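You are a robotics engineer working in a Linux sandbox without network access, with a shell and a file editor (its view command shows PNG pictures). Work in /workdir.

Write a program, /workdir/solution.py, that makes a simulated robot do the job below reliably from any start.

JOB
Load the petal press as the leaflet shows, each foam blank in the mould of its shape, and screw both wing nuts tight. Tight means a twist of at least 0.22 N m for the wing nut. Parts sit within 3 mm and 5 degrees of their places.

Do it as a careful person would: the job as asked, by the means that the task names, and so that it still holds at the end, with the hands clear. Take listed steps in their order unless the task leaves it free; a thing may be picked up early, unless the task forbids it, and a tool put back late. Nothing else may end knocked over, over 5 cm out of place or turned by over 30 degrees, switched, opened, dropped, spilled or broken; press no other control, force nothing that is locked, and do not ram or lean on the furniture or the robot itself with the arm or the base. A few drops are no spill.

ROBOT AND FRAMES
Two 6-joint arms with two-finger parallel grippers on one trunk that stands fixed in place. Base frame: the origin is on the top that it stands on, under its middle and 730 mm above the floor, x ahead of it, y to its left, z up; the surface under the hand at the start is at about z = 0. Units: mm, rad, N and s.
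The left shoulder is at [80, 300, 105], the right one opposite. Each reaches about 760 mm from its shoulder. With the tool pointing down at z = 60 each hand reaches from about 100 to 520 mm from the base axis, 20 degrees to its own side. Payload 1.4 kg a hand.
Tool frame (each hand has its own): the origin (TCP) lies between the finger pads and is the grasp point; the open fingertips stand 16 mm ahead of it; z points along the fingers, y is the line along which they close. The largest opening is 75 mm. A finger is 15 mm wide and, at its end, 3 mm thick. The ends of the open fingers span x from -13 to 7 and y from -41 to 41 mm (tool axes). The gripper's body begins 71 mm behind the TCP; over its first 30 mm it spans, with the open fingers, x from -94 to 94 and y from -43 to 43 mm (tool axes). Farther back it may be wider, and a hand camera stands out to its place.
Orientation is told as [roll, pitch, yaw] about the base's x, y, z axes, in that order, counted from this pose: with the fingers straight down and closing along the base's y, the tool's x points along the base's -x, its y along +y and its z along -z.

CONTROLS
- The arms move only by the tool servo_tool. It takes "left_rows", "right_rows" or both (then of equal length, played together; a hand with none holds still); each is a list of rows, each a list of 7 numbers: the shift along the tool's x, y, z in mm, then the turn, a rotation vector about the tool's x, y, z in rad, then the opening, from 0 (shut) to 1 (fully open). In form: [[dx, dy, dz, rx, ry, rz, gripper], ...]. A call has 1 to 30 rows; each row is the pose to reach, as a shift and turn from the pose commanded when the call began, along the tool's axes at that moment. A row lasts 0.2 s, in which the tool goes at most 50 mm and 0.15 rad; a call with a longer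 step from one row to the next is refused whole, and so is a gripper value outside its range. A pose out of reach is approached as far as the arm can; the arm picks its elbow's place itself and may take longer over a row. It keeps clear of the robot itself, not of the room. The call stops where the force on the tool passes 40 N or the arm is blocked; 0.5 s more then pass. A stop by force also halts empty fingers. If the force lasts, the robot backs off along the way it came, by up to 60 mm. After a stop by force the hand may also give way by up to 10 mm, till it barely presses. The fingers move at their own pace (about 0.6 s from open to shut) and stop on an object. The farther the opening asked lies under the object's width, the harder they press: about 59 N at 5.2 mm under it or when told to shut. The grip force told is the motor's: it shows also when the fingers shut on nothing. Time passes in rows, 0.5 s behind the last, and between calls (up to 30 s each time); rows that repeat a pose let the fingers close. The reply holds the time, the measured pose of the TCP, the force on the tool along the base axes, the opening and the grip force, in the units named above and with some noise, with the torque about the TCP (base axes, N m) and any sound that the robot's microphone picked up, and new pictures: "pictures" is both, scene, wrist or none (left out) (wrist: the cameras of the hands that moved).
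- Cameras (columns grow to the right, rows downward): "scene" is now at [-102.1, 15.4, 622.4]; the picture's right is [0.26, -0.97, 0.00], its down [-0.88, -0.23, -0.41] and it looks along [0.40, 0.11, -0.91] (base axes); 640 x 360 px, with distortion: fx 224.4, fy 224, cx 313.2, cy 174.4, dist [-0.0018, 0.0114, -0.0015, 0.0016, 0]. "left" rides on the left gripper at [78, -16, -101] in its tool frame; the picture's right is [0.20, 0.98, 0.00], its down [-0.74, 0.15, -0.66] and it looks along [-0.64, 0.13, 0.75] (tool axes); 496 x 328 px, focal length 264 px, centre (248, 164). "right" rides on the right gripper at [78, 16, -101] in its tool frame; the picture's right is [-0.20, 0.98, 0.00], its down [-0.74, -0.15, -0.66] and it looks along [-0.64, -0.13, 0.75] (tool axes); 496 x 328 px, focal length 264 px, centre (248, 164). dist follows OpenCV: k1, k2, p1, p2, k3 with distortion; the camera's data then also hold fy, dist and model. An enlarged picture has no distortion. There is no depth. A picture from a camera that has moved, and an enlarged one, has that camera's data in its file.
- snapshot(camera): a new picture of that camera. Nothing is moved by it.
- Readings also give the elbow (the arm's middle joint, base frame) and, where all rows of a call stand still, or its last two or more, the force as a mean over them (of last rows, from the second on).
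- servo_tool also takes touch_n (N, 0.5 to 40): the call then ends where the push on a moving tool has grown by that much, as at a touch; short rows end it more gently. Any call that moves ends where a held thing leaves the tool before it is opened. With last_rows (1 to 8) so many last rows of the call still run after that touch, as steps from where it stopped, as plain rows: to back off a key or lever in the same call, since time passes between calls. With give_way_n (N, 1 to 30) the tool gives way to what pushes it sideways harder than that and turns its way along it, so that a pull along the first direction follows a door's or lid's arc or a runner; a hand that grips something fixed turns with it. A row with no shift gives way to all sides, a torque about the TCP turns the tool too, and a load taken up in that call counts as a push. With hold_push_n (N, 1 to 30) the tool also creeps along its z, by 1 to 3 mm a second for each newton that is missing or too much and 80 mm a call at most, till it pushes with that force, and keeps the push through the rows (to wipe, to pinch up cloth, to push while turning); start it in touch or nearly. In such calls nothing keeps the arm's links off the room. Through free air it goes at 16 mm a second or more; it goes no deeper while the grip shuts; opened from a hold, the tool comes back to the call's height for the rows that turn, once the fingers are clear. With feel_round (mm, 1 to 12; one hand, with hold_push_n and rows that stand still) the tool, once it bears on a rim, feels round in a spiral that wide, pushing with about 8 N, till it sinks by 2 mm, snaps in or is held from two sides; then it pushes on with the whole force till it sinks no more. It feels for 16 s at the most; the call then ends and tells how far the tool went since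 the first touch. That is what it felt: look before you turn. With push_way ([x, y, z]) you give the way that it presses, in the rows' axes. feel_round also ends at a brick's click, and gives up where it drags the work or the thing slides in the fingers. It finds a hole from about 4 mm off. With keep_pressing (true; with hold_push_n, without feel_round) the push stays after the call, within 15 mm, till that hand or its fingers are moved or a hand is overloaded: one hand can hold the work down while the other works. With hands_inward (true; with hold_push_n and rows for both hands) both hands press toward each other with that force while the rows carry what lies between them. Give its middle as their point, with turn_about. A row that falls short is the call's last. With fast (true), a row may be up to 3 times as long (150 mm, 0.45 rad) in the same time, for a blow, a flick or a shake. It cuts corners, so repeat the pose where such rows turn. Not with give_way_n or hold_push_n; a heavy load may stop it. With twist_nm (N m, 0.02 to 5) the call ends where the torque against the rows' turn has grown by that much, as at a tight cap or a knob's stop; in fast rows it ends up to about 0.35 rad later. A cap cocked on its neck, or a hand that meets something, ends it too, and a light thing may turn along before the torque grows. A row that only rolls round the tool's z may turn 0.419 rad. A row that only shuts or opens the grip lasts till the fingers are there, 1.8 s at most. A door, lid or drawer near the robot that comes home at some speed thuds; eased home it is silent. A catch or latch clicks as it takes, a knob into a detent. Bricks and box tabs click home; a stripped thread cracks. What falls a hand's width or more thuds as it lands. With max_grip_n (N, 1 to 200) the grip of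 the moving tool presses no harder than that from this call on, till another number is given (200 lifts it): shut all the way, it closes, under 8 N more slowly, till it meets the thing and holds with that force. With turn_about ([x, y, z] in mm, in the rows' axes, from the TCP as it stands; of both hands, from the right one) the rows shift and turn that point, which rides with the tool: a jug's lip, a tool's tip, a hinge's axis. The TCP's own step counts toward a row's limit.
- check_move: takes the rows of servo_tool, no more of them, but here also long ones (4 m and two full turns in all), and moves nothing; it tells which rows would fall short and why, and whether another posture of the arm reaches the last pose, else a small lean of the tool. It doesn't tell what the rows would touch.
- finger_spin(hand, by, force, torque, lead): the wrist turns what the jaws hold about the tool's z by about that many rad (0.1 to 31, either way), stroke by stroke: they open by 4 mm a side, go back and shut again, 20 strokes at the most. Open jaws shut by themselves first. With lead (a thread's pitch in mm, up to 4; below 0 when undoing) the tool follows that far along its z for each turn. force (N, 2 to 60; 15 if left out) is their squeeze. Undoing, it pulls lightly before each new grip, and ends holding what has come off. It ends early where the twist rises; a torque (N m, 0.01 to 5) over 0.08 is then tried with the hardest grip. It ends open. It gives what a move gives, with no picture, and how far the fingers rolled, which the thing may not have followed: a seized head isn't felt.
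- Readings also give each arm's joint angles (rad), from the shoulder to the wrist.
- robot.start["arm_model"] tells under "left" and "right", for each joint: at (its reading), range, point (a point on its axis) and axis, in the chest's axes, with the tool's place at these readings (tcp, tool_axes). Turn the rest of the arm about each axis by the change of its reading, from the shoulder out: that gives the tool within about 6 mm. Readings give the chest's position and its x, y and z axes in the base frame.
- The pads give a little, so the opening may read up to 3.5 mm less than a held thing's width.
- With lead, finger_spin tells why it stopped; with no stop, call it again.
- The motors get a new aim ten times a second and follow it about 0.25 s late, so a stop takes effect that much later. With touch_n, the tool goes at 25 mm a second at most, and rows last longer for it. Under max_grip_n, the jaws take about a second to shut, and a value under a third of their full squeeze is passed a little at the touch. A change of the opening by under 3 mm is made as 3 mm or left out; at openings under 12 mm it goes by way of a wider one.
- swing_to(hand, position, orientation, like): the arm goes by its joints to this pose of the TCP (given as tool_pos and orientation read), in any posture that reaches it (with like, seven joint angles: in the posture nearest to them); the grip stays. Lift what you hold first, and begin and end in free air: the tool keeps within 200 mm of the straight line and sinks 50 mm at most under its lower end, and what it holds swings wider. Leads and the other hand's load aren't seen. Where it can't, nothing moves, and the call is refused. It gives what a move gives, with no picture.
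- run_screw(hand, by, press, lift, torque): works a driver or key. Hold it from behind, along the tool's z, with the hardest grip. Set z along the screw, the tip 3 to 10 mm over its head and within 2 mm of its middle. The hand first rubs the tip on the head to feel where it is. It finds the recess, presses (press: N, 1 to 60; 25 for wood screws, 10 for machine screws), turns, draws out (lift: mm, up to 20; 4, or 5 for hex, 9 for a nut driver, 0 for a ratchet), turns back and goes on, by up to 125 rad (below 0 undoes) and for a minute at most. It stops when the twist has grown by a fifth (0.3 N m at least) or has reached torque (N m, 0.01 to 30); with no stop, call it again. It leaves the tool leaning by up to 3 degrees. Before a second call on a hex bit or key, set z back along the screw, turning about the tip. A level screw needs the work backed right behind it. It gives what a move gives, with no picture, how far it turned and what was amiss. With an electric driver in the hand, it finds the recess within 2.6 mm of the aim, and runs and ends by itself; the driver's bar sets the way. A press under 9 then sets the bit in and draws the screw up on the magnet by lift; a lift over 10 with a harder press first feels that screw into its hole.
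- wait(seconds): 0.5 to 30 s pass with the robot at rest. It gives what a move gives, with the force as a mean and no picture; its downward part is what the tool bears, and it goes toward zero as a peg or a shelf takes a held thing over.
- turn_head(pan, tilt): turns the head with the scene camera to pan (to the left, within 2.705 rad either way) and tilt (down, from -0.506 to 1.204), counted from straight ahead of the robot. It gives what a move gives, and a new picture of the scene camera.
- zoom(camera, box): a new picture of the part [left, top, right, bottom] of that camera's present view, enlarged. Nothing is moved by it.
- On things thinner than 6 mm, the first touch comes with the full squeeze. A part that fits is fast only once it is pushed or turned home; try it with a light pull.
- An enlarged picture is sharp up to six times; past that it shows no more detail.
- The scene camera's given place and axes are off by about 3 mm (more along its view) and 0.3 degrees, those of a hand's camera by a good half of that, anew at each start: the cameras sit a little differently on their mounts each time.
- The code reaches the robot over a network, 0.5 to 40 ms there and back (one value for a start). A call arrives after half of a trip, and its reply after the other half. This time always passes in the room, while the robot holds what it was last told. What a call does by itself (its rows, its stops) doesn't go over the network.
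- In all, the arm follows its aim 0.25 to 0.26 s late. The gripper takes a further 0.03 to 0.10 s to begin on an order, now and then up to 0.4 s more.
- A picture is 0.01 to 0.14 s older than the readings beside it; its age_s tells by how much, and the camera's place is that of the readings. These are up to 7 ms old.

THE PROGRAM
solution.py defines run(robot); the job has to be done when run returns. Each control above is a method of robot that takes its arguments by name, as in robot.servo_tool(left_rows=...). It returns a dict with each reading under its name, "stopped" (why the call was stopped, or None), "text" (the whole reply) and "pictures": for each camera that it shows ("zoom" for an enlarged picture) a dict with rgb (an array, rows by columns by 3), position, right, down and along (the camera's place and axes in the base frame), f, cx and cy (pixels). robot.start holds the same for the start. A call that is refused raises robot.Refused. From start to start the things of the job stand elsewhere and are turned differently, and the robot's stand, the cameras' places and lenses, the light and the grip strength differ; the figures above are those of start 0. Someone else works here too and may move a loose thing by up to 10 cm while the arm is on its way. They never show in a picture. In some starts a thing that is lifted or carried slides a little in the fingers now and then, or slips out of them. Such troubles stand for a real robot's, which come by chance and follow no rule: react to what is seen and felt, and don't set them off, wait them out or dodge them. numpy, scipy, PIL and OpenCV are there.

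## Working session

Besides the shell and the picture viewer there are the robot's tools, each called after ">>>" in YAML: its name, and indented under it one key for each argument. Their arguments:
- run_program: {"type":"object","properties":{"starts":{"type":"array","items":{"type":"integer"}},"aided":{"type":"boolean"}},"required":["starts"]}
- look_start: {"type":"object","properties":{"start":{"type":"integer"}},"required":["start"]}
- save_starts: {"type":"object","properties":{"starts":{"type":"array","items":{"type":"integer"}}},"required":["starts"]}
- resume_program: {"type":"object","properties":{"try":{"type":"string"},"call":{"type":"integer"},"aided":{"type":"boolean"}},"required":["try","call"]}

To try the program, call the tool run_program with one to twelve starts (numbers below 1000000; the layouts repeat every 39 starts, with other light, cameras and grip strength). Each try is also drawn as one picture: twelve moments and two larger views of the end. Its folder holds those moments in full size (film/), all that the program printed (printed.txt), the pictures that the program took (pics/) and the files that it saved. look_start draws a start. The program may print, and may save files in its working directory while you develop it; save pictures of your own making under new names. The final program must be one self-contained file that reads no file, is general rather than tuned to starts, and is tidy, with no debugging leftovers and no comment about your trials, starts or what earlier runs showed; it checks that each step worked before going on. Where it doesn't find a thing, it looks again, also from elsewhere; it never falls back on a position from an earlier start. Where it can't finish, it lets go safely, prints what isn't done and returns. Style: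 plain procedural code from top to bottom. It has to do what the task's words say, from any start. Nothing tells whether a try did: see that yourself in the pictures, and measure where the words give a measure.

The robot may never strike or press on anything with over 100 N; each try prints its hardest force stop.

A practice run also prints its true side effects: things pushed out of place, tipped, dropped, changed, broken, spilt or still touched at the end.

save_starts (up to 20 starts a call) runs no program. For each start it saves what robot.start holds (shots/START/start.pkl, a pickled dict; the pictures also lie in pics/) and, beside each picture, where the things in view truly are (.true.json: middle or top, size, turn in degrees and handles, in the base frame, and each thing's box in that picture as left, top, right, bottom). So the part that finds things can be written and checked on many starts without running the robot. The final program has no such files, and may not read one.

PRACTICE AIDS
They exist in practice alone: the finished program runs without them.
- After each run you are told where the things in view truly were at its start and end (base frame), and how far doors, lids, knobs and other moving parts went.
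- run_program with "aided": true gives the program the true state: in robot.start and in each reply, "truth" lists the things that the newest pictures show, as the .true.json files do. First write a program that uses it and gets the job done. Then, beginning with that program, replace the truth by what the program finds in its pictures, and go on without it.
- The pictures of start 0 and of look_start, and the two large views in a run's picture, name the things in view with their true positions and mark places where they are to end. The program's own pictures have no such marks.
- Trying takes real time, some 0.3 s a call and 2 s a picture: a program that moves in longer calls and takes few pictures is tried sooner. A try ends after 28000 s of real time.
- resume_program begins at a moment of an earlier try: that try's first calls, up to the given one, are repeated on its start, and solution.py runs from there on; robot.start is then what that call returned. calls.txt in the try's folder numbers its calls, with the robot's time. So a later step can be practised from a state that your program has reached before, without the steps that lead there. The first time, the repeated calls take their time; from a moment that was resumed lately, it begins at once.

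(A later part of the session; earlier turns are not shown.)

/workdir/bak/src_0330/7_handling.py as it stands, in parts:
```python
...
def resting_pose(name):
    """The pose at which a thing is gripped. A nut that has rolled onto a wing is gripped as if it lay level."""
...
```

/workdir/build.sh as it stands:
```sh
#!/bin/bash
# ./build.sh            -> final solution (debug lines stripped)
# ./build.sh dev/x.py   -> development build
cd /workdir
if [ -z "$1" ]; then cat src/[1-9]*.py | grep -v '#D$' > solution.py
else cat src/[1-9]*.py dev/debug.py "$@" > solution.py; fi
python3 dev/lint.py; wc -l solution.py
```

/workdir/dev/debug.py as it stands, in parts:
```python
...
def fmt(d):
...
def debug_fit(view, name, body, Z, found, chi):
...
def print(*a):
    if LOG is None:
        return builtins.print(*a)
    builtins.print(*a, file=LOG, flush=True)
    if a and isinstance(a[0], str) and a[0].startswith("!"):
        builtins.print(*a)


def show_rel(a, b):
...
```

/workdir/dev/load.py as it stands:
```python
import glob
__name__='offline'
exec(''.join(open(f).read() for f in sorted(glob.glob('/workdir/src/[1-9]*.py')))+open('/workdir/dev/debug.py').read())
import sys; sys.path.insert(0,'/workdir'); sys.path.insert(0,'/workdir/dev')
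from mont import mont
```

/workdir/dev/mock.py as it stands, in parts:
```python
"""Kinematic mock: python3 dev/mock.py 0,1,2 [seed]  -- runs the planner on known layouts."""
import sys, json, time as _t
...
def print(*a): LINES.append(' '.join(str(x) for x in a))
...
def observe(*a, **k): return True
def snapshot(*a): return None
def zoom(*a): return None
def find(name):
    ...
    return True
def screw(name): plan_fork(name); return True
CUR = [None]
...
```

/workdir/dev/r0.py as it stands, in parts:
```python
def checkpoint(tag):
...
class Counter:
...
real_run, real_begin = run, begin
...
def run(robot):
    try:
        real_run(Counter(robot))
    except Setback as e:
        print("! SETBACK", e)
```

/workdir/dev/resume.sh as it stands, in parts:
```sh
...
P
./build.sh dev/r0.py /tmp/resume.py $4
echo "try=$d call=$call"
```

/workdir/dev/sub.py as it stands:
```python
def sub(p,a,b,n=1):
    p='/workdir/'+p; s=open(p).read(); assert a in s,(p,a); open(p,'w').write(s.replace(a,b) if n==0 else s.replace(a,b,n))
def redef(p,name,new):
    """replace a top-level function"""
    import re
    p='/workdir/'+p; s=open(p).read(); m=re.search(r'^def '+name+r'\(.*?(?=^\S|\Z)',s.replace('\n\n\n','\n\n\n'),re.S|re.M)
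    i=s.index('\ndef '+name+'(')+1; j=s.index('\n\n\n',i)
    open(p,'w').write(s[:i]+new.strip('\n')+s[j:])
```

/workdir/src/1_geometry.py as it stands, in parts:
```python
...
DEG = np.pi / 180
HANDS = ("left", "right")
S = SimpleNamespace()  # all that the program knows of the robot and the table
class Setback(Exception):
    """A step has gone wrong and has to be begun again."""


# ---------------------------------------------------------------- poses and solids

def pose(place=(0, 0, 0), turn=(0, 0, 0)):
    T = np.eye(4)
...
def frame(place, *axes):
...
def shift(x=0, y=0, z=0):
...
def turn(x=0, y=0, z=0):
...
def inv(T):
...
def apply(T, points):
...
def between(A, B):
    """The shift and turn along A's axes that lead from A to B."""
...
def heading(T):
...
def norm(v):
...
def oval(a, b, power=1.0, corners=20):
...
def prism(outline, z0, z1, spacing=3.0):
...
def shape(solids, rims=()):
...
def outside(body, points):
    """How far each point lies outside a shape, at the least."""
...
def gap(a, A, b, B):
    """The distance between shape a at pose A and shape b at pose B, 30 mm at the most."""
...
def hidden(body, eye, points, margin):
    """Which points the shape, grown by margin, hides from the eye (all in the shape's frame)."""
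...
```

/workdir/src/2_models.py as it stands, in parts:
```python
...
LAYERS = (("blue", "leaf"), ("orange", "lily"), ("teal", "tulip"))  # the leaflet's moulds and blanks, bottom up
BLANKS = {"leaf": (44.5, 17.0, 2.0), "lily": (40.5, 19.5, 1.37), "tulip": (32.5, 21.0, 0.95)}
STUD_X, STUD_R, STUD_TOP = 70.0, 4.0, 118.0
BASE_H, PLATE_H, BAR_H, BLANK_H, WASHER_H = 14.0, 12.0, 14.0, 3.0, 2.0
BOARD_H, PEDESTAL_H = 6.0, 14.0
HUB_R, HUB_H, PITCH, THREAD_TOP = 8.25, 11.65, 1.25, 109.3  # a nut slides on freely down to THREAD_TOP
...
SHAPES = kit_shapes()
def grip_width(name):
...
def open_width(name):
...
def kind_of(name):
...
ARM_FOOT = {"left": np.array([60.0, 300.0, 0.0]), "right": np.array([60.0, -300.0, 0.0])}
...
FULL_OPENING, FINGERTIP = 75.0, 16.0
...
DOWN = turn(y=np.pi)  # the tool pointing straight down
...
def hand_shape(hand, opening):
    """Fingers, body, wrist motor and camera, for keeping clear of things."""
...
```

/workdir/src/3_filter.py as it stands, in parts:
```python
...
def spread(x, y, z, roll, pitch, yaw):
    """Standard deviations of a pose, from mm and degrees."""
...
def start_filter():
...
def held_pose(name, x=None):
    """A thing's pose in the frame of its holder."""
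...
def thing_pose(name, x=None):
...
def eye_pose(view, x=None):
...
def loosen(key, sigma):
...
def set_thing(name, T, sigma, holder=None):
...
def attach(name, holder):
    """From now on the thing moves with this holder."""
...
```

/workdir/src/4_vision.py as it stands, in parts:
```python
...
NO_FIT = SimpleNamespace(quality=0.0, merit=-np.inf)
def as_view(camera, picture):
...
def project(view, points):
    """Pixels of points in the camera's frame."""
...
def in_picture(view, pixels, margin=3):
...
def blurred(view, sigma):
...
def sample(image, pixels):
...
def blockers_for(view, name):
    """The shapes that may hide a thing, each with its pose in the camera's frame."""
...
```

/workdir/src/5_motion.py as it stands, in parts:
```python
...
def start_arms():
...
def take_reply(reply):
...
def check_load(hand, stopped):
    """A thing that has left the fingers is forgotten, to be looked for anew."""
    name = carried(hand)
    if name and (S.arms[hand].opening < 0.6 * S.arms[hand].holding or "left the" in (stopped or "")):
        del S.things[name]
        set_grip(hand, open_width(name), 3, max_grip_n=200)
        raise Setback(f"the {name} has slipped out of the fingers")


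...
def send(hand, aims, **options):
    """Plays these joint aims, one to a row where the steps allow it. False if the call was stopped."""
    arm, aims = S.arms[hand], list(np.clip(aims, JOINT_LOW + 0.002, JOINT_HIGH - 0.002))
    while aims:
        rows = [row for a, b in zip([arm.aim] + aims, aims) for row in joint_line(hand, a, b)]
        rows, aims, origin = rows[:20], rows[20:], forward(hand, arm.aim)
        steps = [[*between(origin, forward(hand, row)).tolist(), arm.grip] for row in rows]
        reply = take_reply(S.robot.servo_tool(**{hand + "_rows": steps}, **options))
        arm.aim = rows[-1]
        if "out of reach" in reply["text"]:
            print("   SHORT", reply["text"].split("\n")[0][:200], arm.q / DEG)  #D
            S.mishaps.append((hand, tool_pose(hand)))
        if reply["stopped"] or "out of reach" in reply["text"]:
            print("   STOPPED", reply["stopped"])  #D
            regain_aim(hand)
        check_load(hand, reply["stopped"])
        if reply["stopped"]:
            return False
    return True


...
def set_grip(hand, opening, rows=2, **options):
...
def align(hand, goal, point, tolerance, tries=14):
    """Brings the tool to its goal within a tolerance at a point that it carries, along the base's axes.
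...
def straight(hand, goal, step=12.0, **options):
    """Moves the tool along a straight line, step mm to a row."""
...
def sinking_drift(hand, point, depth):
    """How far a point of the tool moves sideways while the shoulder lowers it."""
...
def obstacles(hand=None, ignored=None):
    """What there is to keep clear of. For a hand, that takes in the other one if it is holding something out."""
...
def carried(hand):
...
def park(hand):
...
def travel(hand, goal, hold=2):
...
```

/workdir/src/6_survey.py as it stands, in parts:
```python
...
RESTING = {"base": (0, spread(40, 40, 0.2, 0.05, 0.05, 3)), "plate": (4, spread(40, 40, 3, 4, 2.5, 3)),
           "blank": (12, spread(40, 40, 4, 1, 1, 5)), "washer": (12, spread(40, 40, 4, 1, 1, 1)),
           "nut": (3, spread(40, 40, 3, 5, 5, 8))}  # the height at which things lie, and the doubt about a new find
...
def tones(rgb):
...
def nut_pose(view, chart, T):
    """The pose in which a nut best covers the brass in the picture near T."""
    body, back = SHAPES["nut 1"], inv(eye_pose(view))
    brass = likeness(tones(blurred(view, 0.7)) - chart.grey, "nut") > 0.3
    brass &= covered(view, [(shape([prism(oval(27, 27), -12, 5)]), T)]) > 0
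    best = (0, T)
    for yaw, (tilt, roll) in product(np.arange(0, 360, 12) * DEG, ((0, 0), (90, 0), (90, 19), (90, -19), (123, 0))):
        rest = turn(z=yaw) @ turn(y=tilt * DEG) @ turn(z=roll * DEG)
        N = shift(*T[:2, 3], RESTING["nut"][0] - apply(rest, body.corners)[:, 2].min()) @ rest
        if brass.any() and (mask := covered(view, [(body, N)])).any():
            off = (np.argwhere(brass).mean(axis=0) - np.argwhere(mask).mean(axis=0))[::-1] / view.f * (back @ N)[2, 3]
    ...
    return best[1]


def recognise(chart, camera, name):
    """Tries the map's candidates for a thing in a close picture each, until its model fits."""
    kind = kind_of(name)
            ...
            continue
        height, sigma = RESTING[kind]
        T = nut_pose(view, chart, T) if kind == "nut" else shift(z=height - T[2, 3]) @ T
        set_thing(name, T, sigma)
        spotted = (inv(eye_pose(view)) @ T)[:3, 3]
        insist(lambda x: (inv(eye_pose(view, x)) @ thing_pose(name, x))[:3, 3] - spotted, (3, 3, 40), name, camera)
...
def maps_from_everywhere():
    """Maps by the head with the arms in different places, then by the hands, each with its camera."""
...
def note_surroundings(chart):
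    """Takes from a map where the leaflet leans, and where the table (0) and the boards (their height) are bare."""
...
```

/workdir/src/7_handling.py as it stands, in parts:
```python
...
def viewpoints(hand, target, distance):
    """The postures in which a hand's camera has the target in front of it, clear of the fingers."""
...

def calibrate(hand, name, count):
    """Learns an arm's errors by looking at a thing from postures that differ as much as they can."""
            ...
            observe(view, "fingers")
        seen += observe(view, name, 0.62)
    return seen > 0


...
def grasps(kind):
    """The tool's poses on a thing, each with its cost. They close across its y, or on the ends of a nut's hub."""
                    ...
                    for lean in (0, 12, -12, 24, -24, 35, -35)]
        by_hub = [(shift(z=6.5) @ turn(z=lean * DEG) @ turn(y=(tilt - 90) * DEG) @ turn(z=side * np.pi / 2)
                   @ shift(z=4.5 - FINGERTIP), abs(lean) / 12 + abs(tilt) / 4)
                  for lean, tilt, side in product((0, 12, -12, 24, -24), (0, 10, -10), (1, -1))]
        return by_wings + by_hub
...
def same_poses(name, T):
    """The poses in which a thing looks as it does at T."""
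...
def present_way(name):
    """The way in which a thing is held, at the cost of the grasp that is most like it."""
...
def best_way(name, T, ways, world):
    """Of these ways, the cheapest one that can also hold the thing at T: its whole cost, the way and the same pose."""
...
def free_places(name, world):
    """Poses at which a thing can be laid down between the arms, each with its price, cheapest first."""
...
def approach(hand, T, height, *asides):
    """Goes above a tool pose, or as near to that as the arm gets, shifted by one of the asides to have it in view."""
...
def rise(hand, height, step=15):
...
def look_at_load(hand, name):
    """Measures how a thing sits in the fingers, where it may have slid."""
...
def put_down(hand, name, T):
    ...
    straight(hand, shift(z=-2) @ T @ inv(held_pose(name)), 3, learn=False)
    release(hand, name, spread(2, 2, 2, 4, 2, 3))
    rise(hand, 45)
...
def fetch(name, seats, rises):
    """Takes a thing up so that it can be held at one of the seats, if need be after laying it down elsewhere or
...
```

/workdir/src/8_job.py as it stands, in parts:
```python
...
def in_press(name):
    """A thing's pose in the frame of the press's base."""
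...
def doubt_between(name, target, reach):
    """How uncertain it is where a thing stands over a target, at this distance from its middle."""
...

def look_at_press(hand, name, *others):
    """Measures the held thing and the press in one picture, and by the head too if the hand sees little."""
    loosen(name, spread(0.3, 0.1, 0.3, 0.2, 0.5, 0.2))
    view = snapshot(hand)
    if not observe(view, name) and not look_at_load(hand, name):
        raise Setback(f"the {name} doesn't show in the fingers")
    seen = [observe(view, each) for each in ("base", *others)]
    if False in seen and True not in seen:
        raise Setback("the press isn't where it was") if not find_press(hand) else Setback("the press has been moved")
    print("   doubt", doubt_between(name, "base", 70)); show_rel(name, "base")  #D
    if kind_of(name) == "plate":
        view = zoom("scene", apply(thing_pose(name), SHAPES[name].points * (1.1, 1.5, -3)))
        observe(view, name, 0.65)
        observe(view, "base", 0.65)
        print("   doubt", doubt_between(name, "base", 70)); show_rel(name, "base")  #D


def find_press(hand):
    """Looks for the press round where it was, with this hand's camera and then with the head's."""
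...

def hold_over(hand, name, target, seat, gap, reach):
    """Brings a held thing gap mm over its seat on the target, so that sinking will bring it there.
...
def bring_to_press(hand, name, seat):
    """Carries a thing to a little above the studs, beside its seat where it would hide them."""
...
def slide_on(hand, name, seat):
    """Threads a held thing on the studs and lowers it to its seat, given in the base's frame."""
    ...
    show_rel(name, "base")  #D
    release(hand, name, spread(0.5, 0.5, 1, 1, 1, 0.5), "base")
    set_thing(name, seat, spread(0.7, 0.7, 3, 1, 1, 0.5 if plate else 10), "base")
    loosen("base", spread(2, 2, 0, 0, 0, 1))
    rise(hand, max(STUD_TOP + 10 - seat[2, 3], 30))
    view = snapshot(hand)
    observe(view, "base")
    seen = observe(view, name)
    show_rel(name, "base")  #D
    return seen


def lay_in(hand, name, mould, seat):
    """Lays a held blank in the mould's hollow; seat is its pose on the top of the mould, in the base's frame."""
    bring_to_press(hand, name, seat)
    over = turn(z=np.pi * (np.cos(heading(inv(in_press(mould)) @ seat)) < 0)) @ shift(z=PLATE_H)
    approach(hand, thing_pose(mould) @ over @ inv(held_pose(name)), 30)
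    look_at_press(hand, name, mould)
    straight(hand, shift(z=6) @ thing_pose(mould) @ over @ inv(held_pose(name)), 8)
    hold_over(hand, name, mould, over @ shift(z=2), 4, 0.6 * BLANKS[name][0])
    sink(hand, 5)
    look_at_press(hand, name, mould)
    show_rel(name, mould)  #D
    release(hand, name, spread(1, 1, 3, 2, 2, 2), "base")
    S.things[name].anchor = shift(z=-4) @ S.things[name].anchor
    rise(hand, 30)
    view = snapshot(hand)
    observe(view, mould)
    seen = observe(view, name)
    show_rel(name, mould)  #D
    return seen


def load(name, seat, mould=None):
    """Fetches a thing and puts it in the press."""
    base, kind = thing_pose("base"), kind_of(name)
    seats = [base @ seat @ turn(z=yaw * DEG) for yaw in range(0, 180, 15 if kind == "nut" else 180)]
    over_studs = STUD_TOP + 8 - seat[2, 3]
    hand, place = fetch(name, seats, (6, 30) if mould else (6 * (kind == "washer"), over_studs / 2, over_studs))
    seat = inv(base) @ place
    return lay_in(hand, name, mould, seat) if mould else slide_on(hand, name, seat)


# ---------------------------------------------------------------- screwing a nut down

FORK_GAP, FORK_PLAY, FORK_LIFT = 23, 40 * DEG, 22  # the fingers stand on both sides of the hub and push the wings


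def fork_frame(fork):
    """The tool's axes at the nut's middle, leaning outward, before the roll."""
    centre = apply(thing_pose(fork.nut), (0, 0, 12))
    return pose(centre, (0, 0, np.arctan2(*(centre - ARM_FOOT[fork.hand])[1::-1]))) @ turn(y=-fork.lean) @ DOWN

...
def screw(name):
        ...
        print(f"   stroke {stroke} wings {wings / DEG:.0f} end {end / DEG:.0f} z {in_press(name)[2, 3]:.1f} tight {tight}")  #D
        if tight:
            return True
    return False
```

```bash
cd /workdir && python3 - <<'E'
import sys; sys.path.insert(0,'dev')
from sub import *
sub('src/1_geometry.py','''    """A step has gone wrong and has to be begun again."""
''','''    """A step has gone wrong and has to be begun again."""


class Slip(Setback):
    """A thing has left the fingers."""
''')
sub('src/5_motion.py','raise Setback(f"the {name} has slipped','raise Slip(f"the {name} has slipped')
sub('src/5_motion.py','''        if reply["stopped"]:
            return False
    return True
''','''        if "left the" in (reply["stopped"] or ""):  # with nothing held, something has only brushed past the fingers
            aims = rows[min(norm(np.array(rows) - arm.q).argmin() + 1, len(rows) - 1):] + aims
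        elif reply["stopped"]:
            return False
    return True
''')

# resting height along the ray
sub('src/6_survey.py','''def recognise(chart, camera, name):''','''def resting_pose(view, name, T):
    """Where a thing lies that the map shows at T: the line of sight is followed down to what bears it."""
    eye = eye_pose(view)[:3, 3]
    line = eye + (T[:3, 3] - eye) * np.linspace(0.3, 1.2, 500)[:, None]
    borne = line[:, 2] < RESTING[kind_of(name)][0] + 4
    for other in (each for each, thing in S.things.items() if each == "base" or thing.holder == "base"):
        borne |= outside(shape(SHAPES[other].solids[:1]), apply(inv(thing_pose(other)) @ shift(z=-4), line)) < 0
    return pose(line[borne.argmax()] - (0, 0, 4), (0, 0, heading(T)))


def recognise(chart, camera, name):''')
sub('src/6_survey.py','''        height, sigma = RESTING[kind]
        T = nut_pose(view, chart, T) if kind == "nut" else shift(z=height - T[2, 3]) @ T
        set_thing(name, T, sigma)
''','''        T = nut_pose(view, chart, resting_pose(view, name, T)) if kind == "nut" else resting_pose(view, name, T)
        set_thing(name, T, RESTING[kind][1])
''')
sub('src/6_survey.py','''shape([prism(oval(27, 27), -12, 5)]), T)''','''shape([prism(oval(27, 27), 0, 17)]), T)''')
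sub('src/6_survey.py','''shift(*T[:2, 3], RESTING["nut"][0] - apply(rest''','''shift(*T[:2, 3], T[2, 3] - apply(rest''')

redef('src/8_job.py','look_at_press','''
def look_at_press(hand, name, *others):
    """Measures the held thing and the press in one picture, and a plate, which hides much, by the head too."""
    loosen(name, spread(0.3, 0.1, 0.3, 0.2, 0.5, 0.2))
    view = snapshot(hand)
    if not observe(view, name) and not look_at_load(hand, name):
        raise Setback(f"the {name} doesn't show in the fingers")
    seen = [observe(view, each) for each in ("base", *others)]
    if False in seen and True not in seen:
        find_press(hand)
        raise Setback("the press isn't where it was")
    if kind_of(name) == "plate":
        view = zoom("scene", apply(thing_pose(name), SHAPES[name].points * (1.1, 1.5, -3)))
        observe(view, name, 0.65)
        observe(view, "base", 0.65)
    print("   doubt", doubt_between(name, "base", 70)); show_rel(name, "base")  #D
''')
redef('src/8_job.py','hold_over','''
def hold_over(hand, name, target, seat, drop, reach):
    """Brings a held thing to where sinking by drop will bring it to its seat on the target.
    reach is how far from the thing's middle its fit matters."""
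    tolerance = spread(0.5, 0.5, 2 if drop else 1.2, 1.5, 1.5, min(0.5 / reach / DEG, 8))
    for _ in range(4):
        point = held_pose(name)[:3, 3]
        goal = pose((0, 0, drop) - sinking_drift(hand, point, drop)) @ thing_pose(target) @ seat @ inv(held_pose(name))
        align(hand, goal, point, tolerance)
        look_at_press(hand, name, *{target} - {"base"})
        off = between(thing_pose(target) @ seat, thing_pose(name))
        off[:3] += (thing_pose(target) @ seat)[:3, :3].T @ sinking_drift(hand, point, off[2] if drop else 0)
        print("   off", fmt(off))  #D
        if norm(off[:2]) + reach * abs(off[5]) < 0.85 and off[2] > -1.2:
            break
''')
sub('src/8_job.py','''    release(hand, name, spread(0.5, 0.5, 1, 1, 1, 0.5), "base")
    set_thing(name, seat, spread(0.7, 0.7, 3, 1, 1, 0.5 if plate else 10), "base")
    loosen("base", spread(2, 2, 0, 0, 0, 1))
    rise(hand, max(STUD_TOP + 10 - seat[2, 3], 30))
    view = snapshot(hand)
    observe(view, "base")
    seen = observe(view, name)
    show_rel(name, "base")  #D
    return seen
''','''    release(hand, name, "base")
    loosen("base", spread(2, 2, 0, 0, 0, 1))
''')
redef('src/8_job.py','lay_in','''
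def lay_in(hand, name, mould, seat):
    """Lets a held blank down into the mould's hollow, with the fingertips kept out of it."""
    bring_to_press(hand, name, seat)
    over = turn(z=np.pi * (np.cos(heading(inv(in_press(mould)) @ seat)) < 0)) @ shift(z=PLATE_H)
    approach(hand, thing_pose(mould) @ over @ inv(held_pose(name)), 30)
    look_at_press(hand, name, mould)
    tips = apply(inv(held_pose(name)), [(-5, 0, FINGERTIP), (6, 0, FINGERTIP)])[:, 2].min()
    over = over @ shift(z=1.8 - min(tips, 0))
    straight(hand, shift(z=2) @ thing_pose(mould) @ over @ inv(held_pose(name)), 8)
    hold_over(hand, name, mould, over, 0, 0.6 * BLANKS[name][0])
    show_rel(name, mould)  #D
    release(hand, name, "base")
    if S.arms[hand].opening < open_width(name) - 4:  # the fingers are caught in the hollow
        set_grip(hand, grip_width(name) - 4, 3)
        rise(hand, 8, 4)
        set_grip(hand, open_width(name), 3)


def second_looks(hand, seat):
    """Pictures of a seat in the press: from where the hand is, and then from elsewhere."""
    yield snapshot(hand)
    for q in viewpoints(hand, (thing_pose("base") @ seat)[:3, 3], 210)[::-5][:2]:
        travel(hand, q, hold=3)
        yield snapshot(hand)


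def is_seated(hand, name, seat):
    """Whether a thing shows on the studs at its seat."""
    for view in second_looks(hand, seat):
        set_thing(name, seat, spread(0.7, 0.7, 3, 1, 1, 10 if kind_of(name) == "nut" else 0.5), "base")
        if observe(view, "base") is False:
            find_press(hand)
        elif observe(view, name) and (show_rel(name, "base") or True) and norm(between(seat, in_press(name))[:3]) < 4:
            seat = shift(*seat[:3, 3]) @ turn(z=heading(in_press(name)))
            set_thing(name, seat, spread(0.6, 0.6, 0.5, 0.1, 0.1, 3 if kind_of(name) == "nut" else 0.5), "base")
            return True
    return False


def blank_shows(view, name, mould, margin):
    """Points of the mould's top, in its frame, on a ring that far outside the blank's place, and their colours."""
    a, b, power = BLANKS[name]
    ring = np.c_[oval(a + margin, b + margin, power, 80), np.full(80, PLATE_H)]
    points = apply(inv(eye_pose(view)) @ thing_pose(mould), ring)
    shown = in_picture(view, project(view, points))
    for body, T in blockers_for(view, mould):
        shown &= ~hidden(body, inv(T)[:3, 3], apply(inv(T), points), 1.5)
    return ring[shown], tones(sample(blurred(view, 0.5), project(view, points)))[shown, 0, :2]


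def overhang(hand, name, mould):
    """The points round the mould's hollow at which the blank lies on the rim; None if it isn't in the mould."""
    S.things.pop(name, None)
    for view in second_looks(hand, in_press(mould)):
        observe(view, "base")
        if not observe(view, mould):
            continue
        (_, inner), (ring, rim_colours), (_, outer) = (blank_shows(view, name, mould, margin) for margin in (-9, 2.5, 7))
        if min(len(inner), len(ring), len(outer)) > 55:
            contrast = np.median(inner, axis=0) - np.median(outer, axis=0)
            share = (rim_colours - np.median(outer, axis=0)) @ contrast / norm(contrast) ** 2
            print("   overhang", len(ring), contrast, np.sort(share)[::-1][:12], ring[share > 0.5].mean(axis=0) if (share > 0.5).any() else "")  #D
            debug_fit(view, name, SHAPES[mould], inv(eye_pose(view)) @ thing_pose(mould), NO_FIT, 0)  #D
            return ring[share > 0.5] if norm(contrast) > 0.4 else None
    return None


def is_laid_in(hand, name, mould):
    """Whether a blank lies in the mould's hollow."""
    points = overhang(hand, name, mould)
    if points is not None:
        set_thing(name, in_press(mould) @ shift(z=PLATE_H - HOLLOW), spread(0.6, 0.6, 0.5, 0.1, 0.1, 1), "base")
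    return points is not None
''')
redef('src/8_job.py','load','''
def load(name, seat, mould=None):
    """Fetches a thing, puts it in the press and looks whether it is there."""
    base, kind = thing_pose("base"), kind_of(name)
    seats = [base @ seat @ turn(z=yaw * DEG) for yaw in range(0, 180, 15 if kind == "nut" else 180)]
    over_studs = STUD_TOP + 8 - seat[2, 3]
    hand, place = fetch(name, seats, (6, 30) if mould else (6 * (kind == "washer"), over_studs / 2, over_studs))
    seat = inv(base) @ place
    try:
        lay_in(hand, name, mould, seat) if mould else slide_on(hand, name, seat)
    except Slip as slip:
        print("! slip", slip)  #D
        pass  # it may have fallen into place
    rise(hand, 30 if mould else max(STUD_TOP + 10 - seat[2, 3], 30))
    if not (is_laid_in(hand, name, mould) if mould else is_seated(hand, name, seat)):
        S.things.pop(name, None)
        raise Setback(f"the {name} isn't in its place")
''')
sub('src/2_models.py','BOARD_H, PEDESTAL_H = 6.0, 14.0','BOARD_H, PEDESTAL_H, HOLLOW = 6.0, 14.0, 3.5')
redef('src/7_handling.py','release','''
def release(hand, name, holder=None):
    """Opens the fingers; the thing may shift as it comes to rest."""
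    attach(name, holder)
    set_grip(hand, open_width(name), 3, max_grip_n=200)
    loosen(name, spread(2, 2, 2, 4, 2, 3))
''')
sub('src/7_handling.py','release(hand, name, spread(2, 2, 2, 4, 2, 3))','release(hand, name)')
E
cat /tmp/mockall.txt
```

```text
(no output)
```

```bash
cd /workdir && cat > src/9_run.py <<'E'


# ---------------------------------------------------------------- the job

def begin(robot):
    """Finds the kit and learns the errors of both arms."""
    S.robot, S.reply = robot, robot.start
    start_arms()
    start_filter()
    S.lenses = {hand: as_view(hand, robot.start["pictures"][hand]) for hand in HANDS}
    S.lenses["scene"] = as_view("scene", take_reply(robot.turn_head(pan=0.15, tilt=1.05))["pictures"]["scene"])
    first = next(maps_from_everywhere())[0]
    for name in SHAPES:
        recognise(first, "scene", name)
    note_surroundings(first)
    for hand in HANDS:
        persist(calibrate, "base", hand)
    find(*(name for name in SHAPES if name not in S.things))


def steps():
    """The leaflet's steps: each thing with its seat in the base's frame and, for a blank, its mould."""
    level = BASE_H
    for colour, blank in LAYERS:
        yield colour + " mould", shift(z=level), None
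        yield blank, shift(z=level + PLATE_H), colour + " mould"
        yield colour + " cover", shift(z=level + PLATE_H), None
        level += 2 * PLATE_H
    yield "bar", shift(z=level), None
    far = max((-STUD_X, STUD_X), key=lambda x: norm(apply(thing_pose("base"), (x, 0, 0)) - ARM_FOOT["left"]))
    for kind, height in (("washer", level + BAR_H), ("nut", THREAD_TOP)):
        yield kind + " 1", shift(far, 0, height), None
        yield kind + " 2", shift(-far, 0, height), None


def persist(step, name, *details):
    """Does a step with a thing, beginning it again after each setback."""
    for tries_left in range(7, -1, -1):
        try:
            if name not in S.things and not find(name):
                raise Setback(f"the {name} isn't to be found")
            return step(name, *details)
        except Setback as setback:
            print("! setback:", setback)  #D
            if not tries_left:
                raise


def let_go(hand):
    """Lays down what a hand is holding, at the first free place that it can reach, and takes the hand away."""
    name = carried(hand)
    if name:
        world, way = obstacles(ignored=name), present_way(name)
        lying = shift(z=HUB_R) @ frame((0, 0, 0), *(DOWN @ held_pose(name))[:3, :3].T)
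        places = (best_way(name, T if way.grasp[2, 2] < -0.5 else T @ lying, [way], world) for T, _ in free_places(name, world))
        place = next((same for cost, _, same in places if np.isfinite(cost)), None)
        if place is not None:
            put_down(hand, name, place)
    park(hand)


def run(robot):
    undone = ["the " + name + (" screwed tight" if kind_of(name) == "nut" else " in the press") for name in SHAPES]
    undone = {name: words for name, words in zip(SHAPES, undone) if name != "base"}
    try:
        begin(robot)
        for name, seat, mould in steps():
            checkpoint(name.replace(" ", "_"))  #D
            print("STEP", name)  #D
            persist(load, name, seat, mould)
            if kind_of(name) == "nut":
                persist(screw, name)
            del undone[name]
    except (Setback, robot.Refused) as trouble:
        print("Giving up:", trouble)
    for hand in HANDS:
        try:
            let_go(hand)
        except (Setback, robot.Refused) as trouble:
            print(f"The {hand} hand may not be clear:", trouble)
    print("Not done: " + ", ".join(undone.values()) if undone else "The press is loaded and both wing nuts are tight.")
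E
python3 - <<'E'
import sys; sys.path.insert(0,'dev')
from sub import *
sub('src/7_handling.py','def calibrate(hand, name, count):','def calibrate(name, hand, count=4):')
sub('src/7_handling.py','''        seen += observe(view, name, 0.62)
    return seen > 0
''','''        seen += bool(observe(view, name, 0.62))
    if not seen:
        del S.things[name]
        raise Setback(f"the {hand} hand doesn't see the {name}")
''')
sub('src/8_job.py','''        if tight:
            return True
    return False
''','''        if tight:
            return
    raise Setback(f"the {name} doesn't get tight")
''')
sub('dev/r0.py','''    try:
        real_run(Counter(robot))
    except Setback as e:
        print("! SETBACK", e)
''','''    real_run(Counter(robot))
''')
sub('dev/debug.py','a[0].startswith("!")','a[0].startswith(("!", "Giving", "Not done", "The "))')
sub('dev/mock.py','def screw(name)','def is_seated(hand, name, seat): set_thing(name, seat, spread(1, 1, 1, 1, 1, 1), "base"); return True\ndef is_laid_in(hand, name, mould): set_thing(name, in_press(mould) @ shift(z=8.5), spread(1, 1, 1, 1, 1, 1), "base"); return True\ndef screw(name)')
E
./build.sh dev/r0.py; sleep 60; cat /tmp/mockall.txt; cat /tmp/m1.txt /tmp/m2.txt | grep -c layout
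```

```text
2053 solution.py
0   nut 1: 0.7, inf, inf; 0.7, inf, inf; 0.7, 0.7, inf m=-0 least=9 8s 
0   nut 2: 0.7, inf, inf; 0.7, inf, inf; 0.7, 0.7, inf m=-1 least=14 5s 
1   nut 1: 0.8, inf, inf; 0.8, inf, inf; 0.8, 1.2, inf m=-0 least=12 7s 
1   nut 2: 0.6, inf, inf; 0.6, inf, inf; 0.6, 0.7, inf m=-0 least=14 5s 
2   orange mould: 3.5, inf, inf; 3.5, 5.7, inf; 3.5, 4.7, inf m=-0 least=11 1s ['LIMIT drawn']
2   nut 1: 1.3, inf, inf; 1.3, inf, inf; 1.3, 1.3, inf m=-0 least=13 7s 
2   nut 2: 0.7, inf, inf; 0.7, inf, inf m=-0 least=7 5s  FAIL the nut 2 can't be handed over
3   orange mould: 3.4, inf, inf; 3.4, inf, 7.5; 3.4, inf, 6.8; 3.4, 3.5, inf; 3.4, 2.4, inf m=-1 least=8 5s ['LIMIT drawn']
3   nut 1: 0.8, inf, inf; 0.8, inf, inf; 0.8, 1.4, inf m=-1 least=11 6s 
3   nut 2: 1.5, inf, inf; 1.5, inf, inf; 1.5, 7.9, inf m=-0 least=7 7s 
4   nut 1: 0.7, inf, inf; 0.7, inf, inf; 0.7, 0.6, inf m=-0 least=14 7s 
4   nut 2: 1.2, inf, inf; 1.2, inf, inf; 1.2, 0.9, inf m=-1 least=19 7s 
5   orange mould: 3.3, inf, inf; 3.3, 4.9, inf; 3.3, 3.9, inf m=-0 least=13 1s ['LIMIT drawn']
5   nut 1: 1.2, inf, inf; 1.2, inf, inf; 1.2, 1.3, inf m=-1 least=13 8s 
5   nut 2: 0.7, inf, inf; 0.7, inf, inf m=-0 least=15 8s  FAIL the nut 2 can't be handed over
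6   nut 1: 0.7, inf, inf; 0.7, inf, inf; 0.7, 1.2, inf m=-1 least=12 8s 
6   nut 2: 0.7, inf, inf; 0.7, inf, inf; 0.7, 0.7, inf m=-1 least=12 6s 
7   nut 1: 0.7, inf, inf; 0.7, inf, inf; 0.7, 0.9, inf m=-6 least=13 9s 
7   nut 2: 0.3, inf, inf; 0.3, inf, inf; 0.3, 0.6, inf m=-0 least=15 8s 
8   nut 1: 0.7, inf, inf; 0.7, inf, inf m=-0 least=7 8s  FAIL the nut 1 can't be handed over
8   nut 2: 0.7, inf, inf; 0.7, inf, inf; 0.7, 1.3, inf m=-2 least=8 10s 
9   nut 1: 0.7, inf, inf; 0.7, inf, inf; 0.7, 1.3, inf m=-1 least=6 9s 
9   nut 2: 1.5, inf, inf; 1.5, inf, inf; 1.5, 2.0, inf m=-1 least=16 7s 
10   nut 1: 0.7, inf, inf; 0.7, inf, inf; 0.7, 0.6, inf m=-1 least=13 5s 
10   nut 2: 0.7, inf, inf; 0.7, inf, inf; 0.7, 0.6, inf m=-0 least=19 6s 
11   nut 1: 1.0, inf, inf; 1.0, inf, inf; 1.0, 0.8, inf m=-0 least=13 7s 
11   nut 2: 0.7, inf, inf; 0.7, inf, inf; 0.7, 0.9, inf m=-1 least=14 6s 
12   orange mould: 3.3, inf, inf; 3.3, 5.3, inf; 3.3, 3.9, inf m=-0 least=10 0s ['LIMIT drawn']
12   nut 1: 1.2, inf, inf; 1.2, inf, inf; 1.2, 1.3, inf m=-0 least=13 6s 
12   nut 2: 0.7, inf, inf; 0.7, inf, inf; 0.7, 0.7, inf m=-1 least=13 6s 
13   nut 1: 0.9, inf, inf; 0.9, inf, inf; 0.9, inf, 2.3; 0.9, 1.0, inf; 0.9, 0.8, inf m=-9 least=6 12s 
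13   nut 2: 9.7, inf, inf; 9.7, inf, inf; 9.7, 5.9, inf m=-0 least=18 4s 
14   nut 1: 0.7, inf, inf; 0.7, inf, inf; 0.7, 0.7, inf m=-1 least=7 7s 
14   nut 2: 0.6, inf, inf; 0.6, inf, inf; 0.6, 0.9, inf m=-0 least=14 6s 
15   nut 1: 0.6, inf, inf; 0.6, inf, inf; 0.6, 0.7, inf m=-1 least=12 7s 
15   nut 2: 0.5, inf, inf; 0.5, inf, inf; 0.5, 0.7, inf m=-0 least=14 7s 
16   nut 1: 0.8, inf, inf; 0.8, inf, inf; 0.8, 1.3, inf m=-0 least=12 9s 
16   nut 2: 1.5, inf, inf; 1.5, inf, inf; 1.5, 1.9, inf m=-1 least=11 7s 
17   nut 1: 1.3, inf, inf; 1.3, inf, inf; 1.3, 1.2, inf m=-0 least=13 8s 
17   nut 2: 0.3, inf, inf; 0.3, inf, inf; 0.3, 0.6, inf m=-0 least=14 8s 
18   orange mould: 5.6, inf, 8.1; 5.6, inf, 8.1; 5.6, 5.7, inf; 5.6, 4.7, inf m=-7 least=17 8s 
18   nut 1: 0.8, inf, inf; 0.8, inf, inf; 0.8, 1.3, inf m=-0 least=13 8s 
18   nut 2: 0.8, inf, inf; 0.8, inf, inf; 0.8, 1.3, inf m=-1 least=17 9s 
19   nut 1: 0.7, inf, inf; 0.7, inf, inf; 0.7, 1.2, inf m=-0 least=13 9s 
19   nut 2: 0.7, inf, inf; 0.7, inf, inf; 0.7, 1.1, inf m=-0 least=14 8s 
20
```

```bash
cd /workdir && (python3 dev/mock.py 2,8 1 v log > /tmp/a.txt 2>&1 & python3 dev/mock.py 5,13 1 v log > /tmp/b.txt 2>&1; wait); cat /tmp/a.txt /tmp/b.txt | grep -E "^layout|plan nut|meeting|way .* 69|way.*[4-9][0-9]\.|relay \[" | cut -c1-200
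```

```text
layout 2
   way right [ 43.33   0.   -18.4   -0.   -12.    -0.  ]
   relay [ 87.37 125.23   0.  ] -174.2429773715141
   way left [ 79.18   0.   -18.05  -0.   -35.    -0.  ]
   way left [ 73.33   0.   -18.4   -0.   -12.    -0.  ]
   way left [ 43.33   0.   -18.4   -0.   -12.    -0.  ]
   way left [ 43.33   0.   -18.4   -0.   -12.    -0.  ]
   way left [ 43.33   0.   -18.4   -0.   -12.    -0.  ]
   plan nut 1: 6 ways from 1.3, direct inf, relay inf
   way right [ 11.5    0.    -6.5  -69.28 -69.28  69.28]
   plan nut 1: 6 ways from 1.3, direct inf, relay inf
   meeting 5.375953361617622 (array([349.65,  28.98, 163.72]), array([0.07, 0.43, 0.9 ]), array([ -3.46,   0.  , -23.27,  -0.  ,  24.  ,   0.  ]))
   plan nut 1: 6 ways from 1.3, direct 1.3, relay inf
   plan nut 2: 7 ways from 0.7, direct inf, relay inf
   way right [ 10.51   4.68  -6.5   79.   -51.3  -51.3 ]
   plan nut 2: 7 ways from 0.7, direct inf, relay inf
   meeting inf False
layout 8
   way right [ 66.51   0.   -18.56  -0.   -24.    -0.  ]
   way left [ 43.33   0.   -18.4   -0.   -12.    -0.  ]
   way left [ 59.18   0.   -18.05  -0.   -35.    -0.  ]
   way left [ 43.33   0.   -18.4   -0.   -12.    -0.  ]
   plan nut 1: 13 ways from 0.7, direct inf, relay inf
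   way right [ 10.35  -4.61  -4.5  -87.54 -56.85  47.7 ]
   plan nut 1: 13 ways from 0.7, direct inf, relay inf
   meeting inf False
   plan nut 2: 9 ways from 0.7, direct inf, relay inf
   way right [ 11.5    0.    -6.5   69.28 -69.28 -69.28]
   plan nut 2: 9 ways from 0.7, direct inf, relay inf
   meeting 5.919381395543571 (array([240.36,  -8.37, 173.39]), array([0.14, 0.35, 0.93]), array([ -3.46,   0.  , -23.27,  -0.  ,  24.  ,   0.  ]))
   plan nut 2: 9 ways from 0.7, direct 1.3, relay inf
layout 5
   way right [ 50.    0.  -17.5   0.    0.    0. ]
   relay [ 87.37 125.23   0.  ] -174.2429773715141
   way right [ 40.    0.  -17.5   0.    0.    0. ]
   relay [ 87.37 125.23   0.  ] -174.2429773715141
   way left [ 43.33   0.   -18.4   -0.   -12.    -0.  ]
   way left [ 43.33   0.   -18.4   -0.   -12.    -0.  ]
   way left [ 43.33   0.   -18.4   -0.   -12.    -0.  ]
   plan nut 1: 6 ways from 1.2, direct inf, relay inf
   way right [ 11.5    0.    -6.5   69.28 -69.28 -69.28]
   plan nut 1: 6 ways from 1.2, direct inf, relay inf
   meeting 7.227628108186446 (array([349.65,  28.98, 163.72]), array([0.07, 0.43, 0.9 ]), array([ -3.46,   0.  , -23.27,  -0.  ,  24.  ,   0.  ]))
   plan nut 1: 6 ways from 1.2, direct 1.3, relay inf
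   plan nut 2: 7 ways from 0.7, direct inf, relay inf
   way right [ 10.51  -4.68  -6.5  -79.   -51.3   51.3 ]
   plan nut 2: 7 ways from 0.7, direct inf, relay inf
   meeting inf False
layout 13
   way right [ 40.    0.  -17.5   0.    0.    0. ]
   relay [143.61 139.01   0.  ] -175.35557049265424
   plan nut 1: 6 ways from 0.9, direct inf, relay inf
   way left [ 10.35  -4.61  -8.5   50.34 -77.52 -92.38]
   plan nut 1: 6 ways from 0.9, direct inf, relay inf
   meeting 4.590979272414299 (array([325.27,  89.86, 151.68]), array([-0.08, -0.34,  0.94]), array([  3.46,   0.  , -23.27,  -0.  , -24.  ,  -0.  ]))
   plan nut 1: 6 ways from 0.9, direct inf, relay 2.3
   relay [245.61 -90.5    6.  ] -165.24953138296993
   plan nut 1: 6 ways from 0.9, direct 1.0, relay inf
   plan nut 1: 6 ways from 0.9, direct 0.8, relay inf
   plan nut 2: 1 ways from 9.7, direct inf, relay inf
   way right [ 11.5    0.    -6.5  -69.28 -69.28  69.28]
   plan nut 2: 1 ways from 9.7, direct inf, relay inf
   meeting 15.758934669906958 (array([ 358.49, -100.26,  160.54]), array([0.04, 0.48, 0.88]), array([  3.46,   0.  , -23.27,  -0.  , -24.  ,  -0.  ]))
   plan nut 2: 1 ways from 9.7, direct 5.9, relay inf
```

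```bash
cd /workdir && cat > /tmp/t.py <<'E'
exec(open('/workdir/dev/load.py').read())
G=grasps('nut'); W=G[:7]; H=G[7:]
labels=list(product((0, 12, -12, 24, -24), (0, 10, -10), (1, -1)))
print('wing leans (0, 12, -12, 24, -24, 35, -35) x same')
for (g,c),l in zip(H,labels):
    row=[]
    for same in same_poses('nut 1',np.eye(4)):
        for w,_ in W:
            row.append(min(gap(hand_shape('right',20),g,hand_shape('left',53),shift(z=r)@same@w) for r in (0,10,24)))
    print(l,np.round(row).astype(int))
E
python3 /tmp/t.py
```

```text
wing leans (0, 12, -12, 24, -24, 35, -35) x same
(0, 0, 1) [  8   7   7   0   6 -10   7   2   5  -5   5 -21   7 -21]
(0, 0, -1) [  8   7   7   0   6 -10   7   2   5  -5   5 -21   7 -21]
(0, 10, 1) [  8   8   8   8   8  -2   6   5   6   2   8  -8   8 -22]
(0, 10, -1) [  8   8   8   8   8  -2   6   5   6   2   8  -8   8 -22]
(0, -10, 1) [  6   3   5  -9   5  -6   5  -2   2 -18   4 -22   5 -22]
(0, -10, -1) [  6   3   5  -9   5 -24   5  -2   2 -18   4 -22   5 -22]
(12, 0, 1) [ 11  11  11  -1  10 -10   9   6   9  -5   9 -20  11 -22]
(12, 0, -1) [  4   3   3   0   3  -8   3  -1   0  -6   2 -21   3 -22]
(12, 10, 1) [ 11  12  11  12  11  -3  10   9   9   7  11 -12  11 -21]
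(12, 10, -1) [  5   5   5   4   4  -2   3   1   2  -1   4  -7   5 -22]
(12, -10, 1) [ 10   3   9  -8   8 -22   8  -2   6 -18   8 -22   8 -22]
(12, -10, -1) [  3   2   2  -8   1 -13   1  -6  -2 -18  -1 -22   2 -23]
(-12, 0, 1) [  4   3   3   3   3   0   3  -1   0  -6   2 -21   3 -22]
(-12, 0, -1) [ 11  11  11  -3  10 -13   9   6   9  -5   9 -20  11 -22]
(-12, 10, 1) [  5   5   5   4   4   2   3   1   2  -1   4  -7   5 -22]
(-12, 10, -1) [ 11  12  11  12  11  -7  10   9   9   7  11 -12  11 -21]
(-12, -10, 1) [  3   2   2  -1   1  -4   1  -6  -2 -18  -1 -22   2 -23]
(-12, -10, -1) [ 10   1   9 -13   8 -20   8  -2   6 -18   8 -22   8 -22]
(24, 0, 1) [ 13  11  11  -3  11 -14  10   6  10  -6  10 -22  11 -22]
(24, 0, -1) [ -1  -1   0  -2   0  -2   1  -1  -1  -7  -2 -20  -1 -22]
(24, 10, 1) [ 12  12  12  12  11  -6   9   9  10   6  12 -13  12 -21]
(24, 10, -1) [  0   0   0   0   0  -1  -1  -3  -1  -2  -1  -7   0 -20]
(24, -10, 1) [ 11   1  10 -12  10 -21  10  -4   6 -20   9 -21  11 -22]
(24, -10, -1) [ -2  -2  -2  -4  -3 -14  -2  -8  -3 -19  -3 -22  -2 -22]
(-24, 0, 1) [ -1  -1   0  -2   0  -2   1  -1  -1  -7  -2 -20  -1 -22]
(-24, 0, -1) [ 13  11  11  -5  11 -16  10   6  10  -6  10 -22  11 -22]
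(-24, 10, 1) [  0   0   0   0   0  -1  -1  -3  -1  -2  -1  -7   0 -20]
(-24, 10, -1) [ 12  12  12  11  11 -12   9   9  10   6  12 -13  12 -21]
(-24, -10, 1) [ -2  -2  -2  -2  -3  -8  -2  -8  -3 -19  -3 -22  -2 -22]
(-24, -10, -1) [ 11   1  10 -16  10 -21  10  -4   6 -20   9 -21  11 -22]
```

```bash
cd /workdir && python3 - <<'E'
import sys; sys.path.insert(0,'dev')
from sub import *
sub('src/7_handling.py','''turn(z=lean * DEG) @ turn(y=(tilt - 90) * DEG)''','''turn(z=side * lean * DEG) @ turn(y=(tilt - 90) * DEG)''')
sub('src/7_handling.py','''abs(lean) / 12 + abs(tilt) / 4)
                  for lean, tilt, side in product((0, 12, -12, 24, -24), (0, 10, -10), (1, -1))]''','''max(lean / 12, -lean / 3) + abs(tilt) / 4)
                  for lean, tilt, side in product((0, 12, 24, -12), (0, 10, -10), (1, -1))]''')
E
cat > dev/e20.py <<'E'


real_steps = steps


def steps():
    return [s for s in real_steps() if s[0].startswith("nut")]


def screw(name):
    pass
E
./build.sh dev/r0.py dev/e20.py; python3 dev/mock.py 2,5,8 1 | cut -c1-150
```

```text
2064 solution.py
layout 2
  orange mould: 3.5, inf, inf; 3.5, 5.7, inf; 3.5, 4.7, inf m=-0 least=11 1s ['LIMIT drawn']
  nut 1: 1.3, inf, inf; 1.3, inf, inf; 1.3, 1.3, inf m=-0 least=13 9s 
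  nut 2: 0.7, inf, inf; 0.7, inf, inf; 0.7, 0.7, inf m=-2 least=17 7s 
layout 5
  orange mould: 3.3, inf, inf; 3.3, 4.9, inf; 3.3, 3.9, inf m=-0 least=13 1s ['LIMIT drawn']
  nut 1: 1.2, inf, inf; 1.2, inf, inf; 1.2, 1.3, inf m=-1 least=13 9s 
  nut 2: 0.7, inf, inf; 0.7, inf, inf; 0.7, 0.6, inf m=-0 least=10 8s 
layout 8
  nut 1: 0.7, inf, inf; 0.7, inf, inf; 0.7, 1.8, inf m=-0 least=7 10s 
  nut 2: 0.7, inf, inf; 0.7, inf, inf; 0.7, 1.3, inf m=-1 least=20 10s 
```

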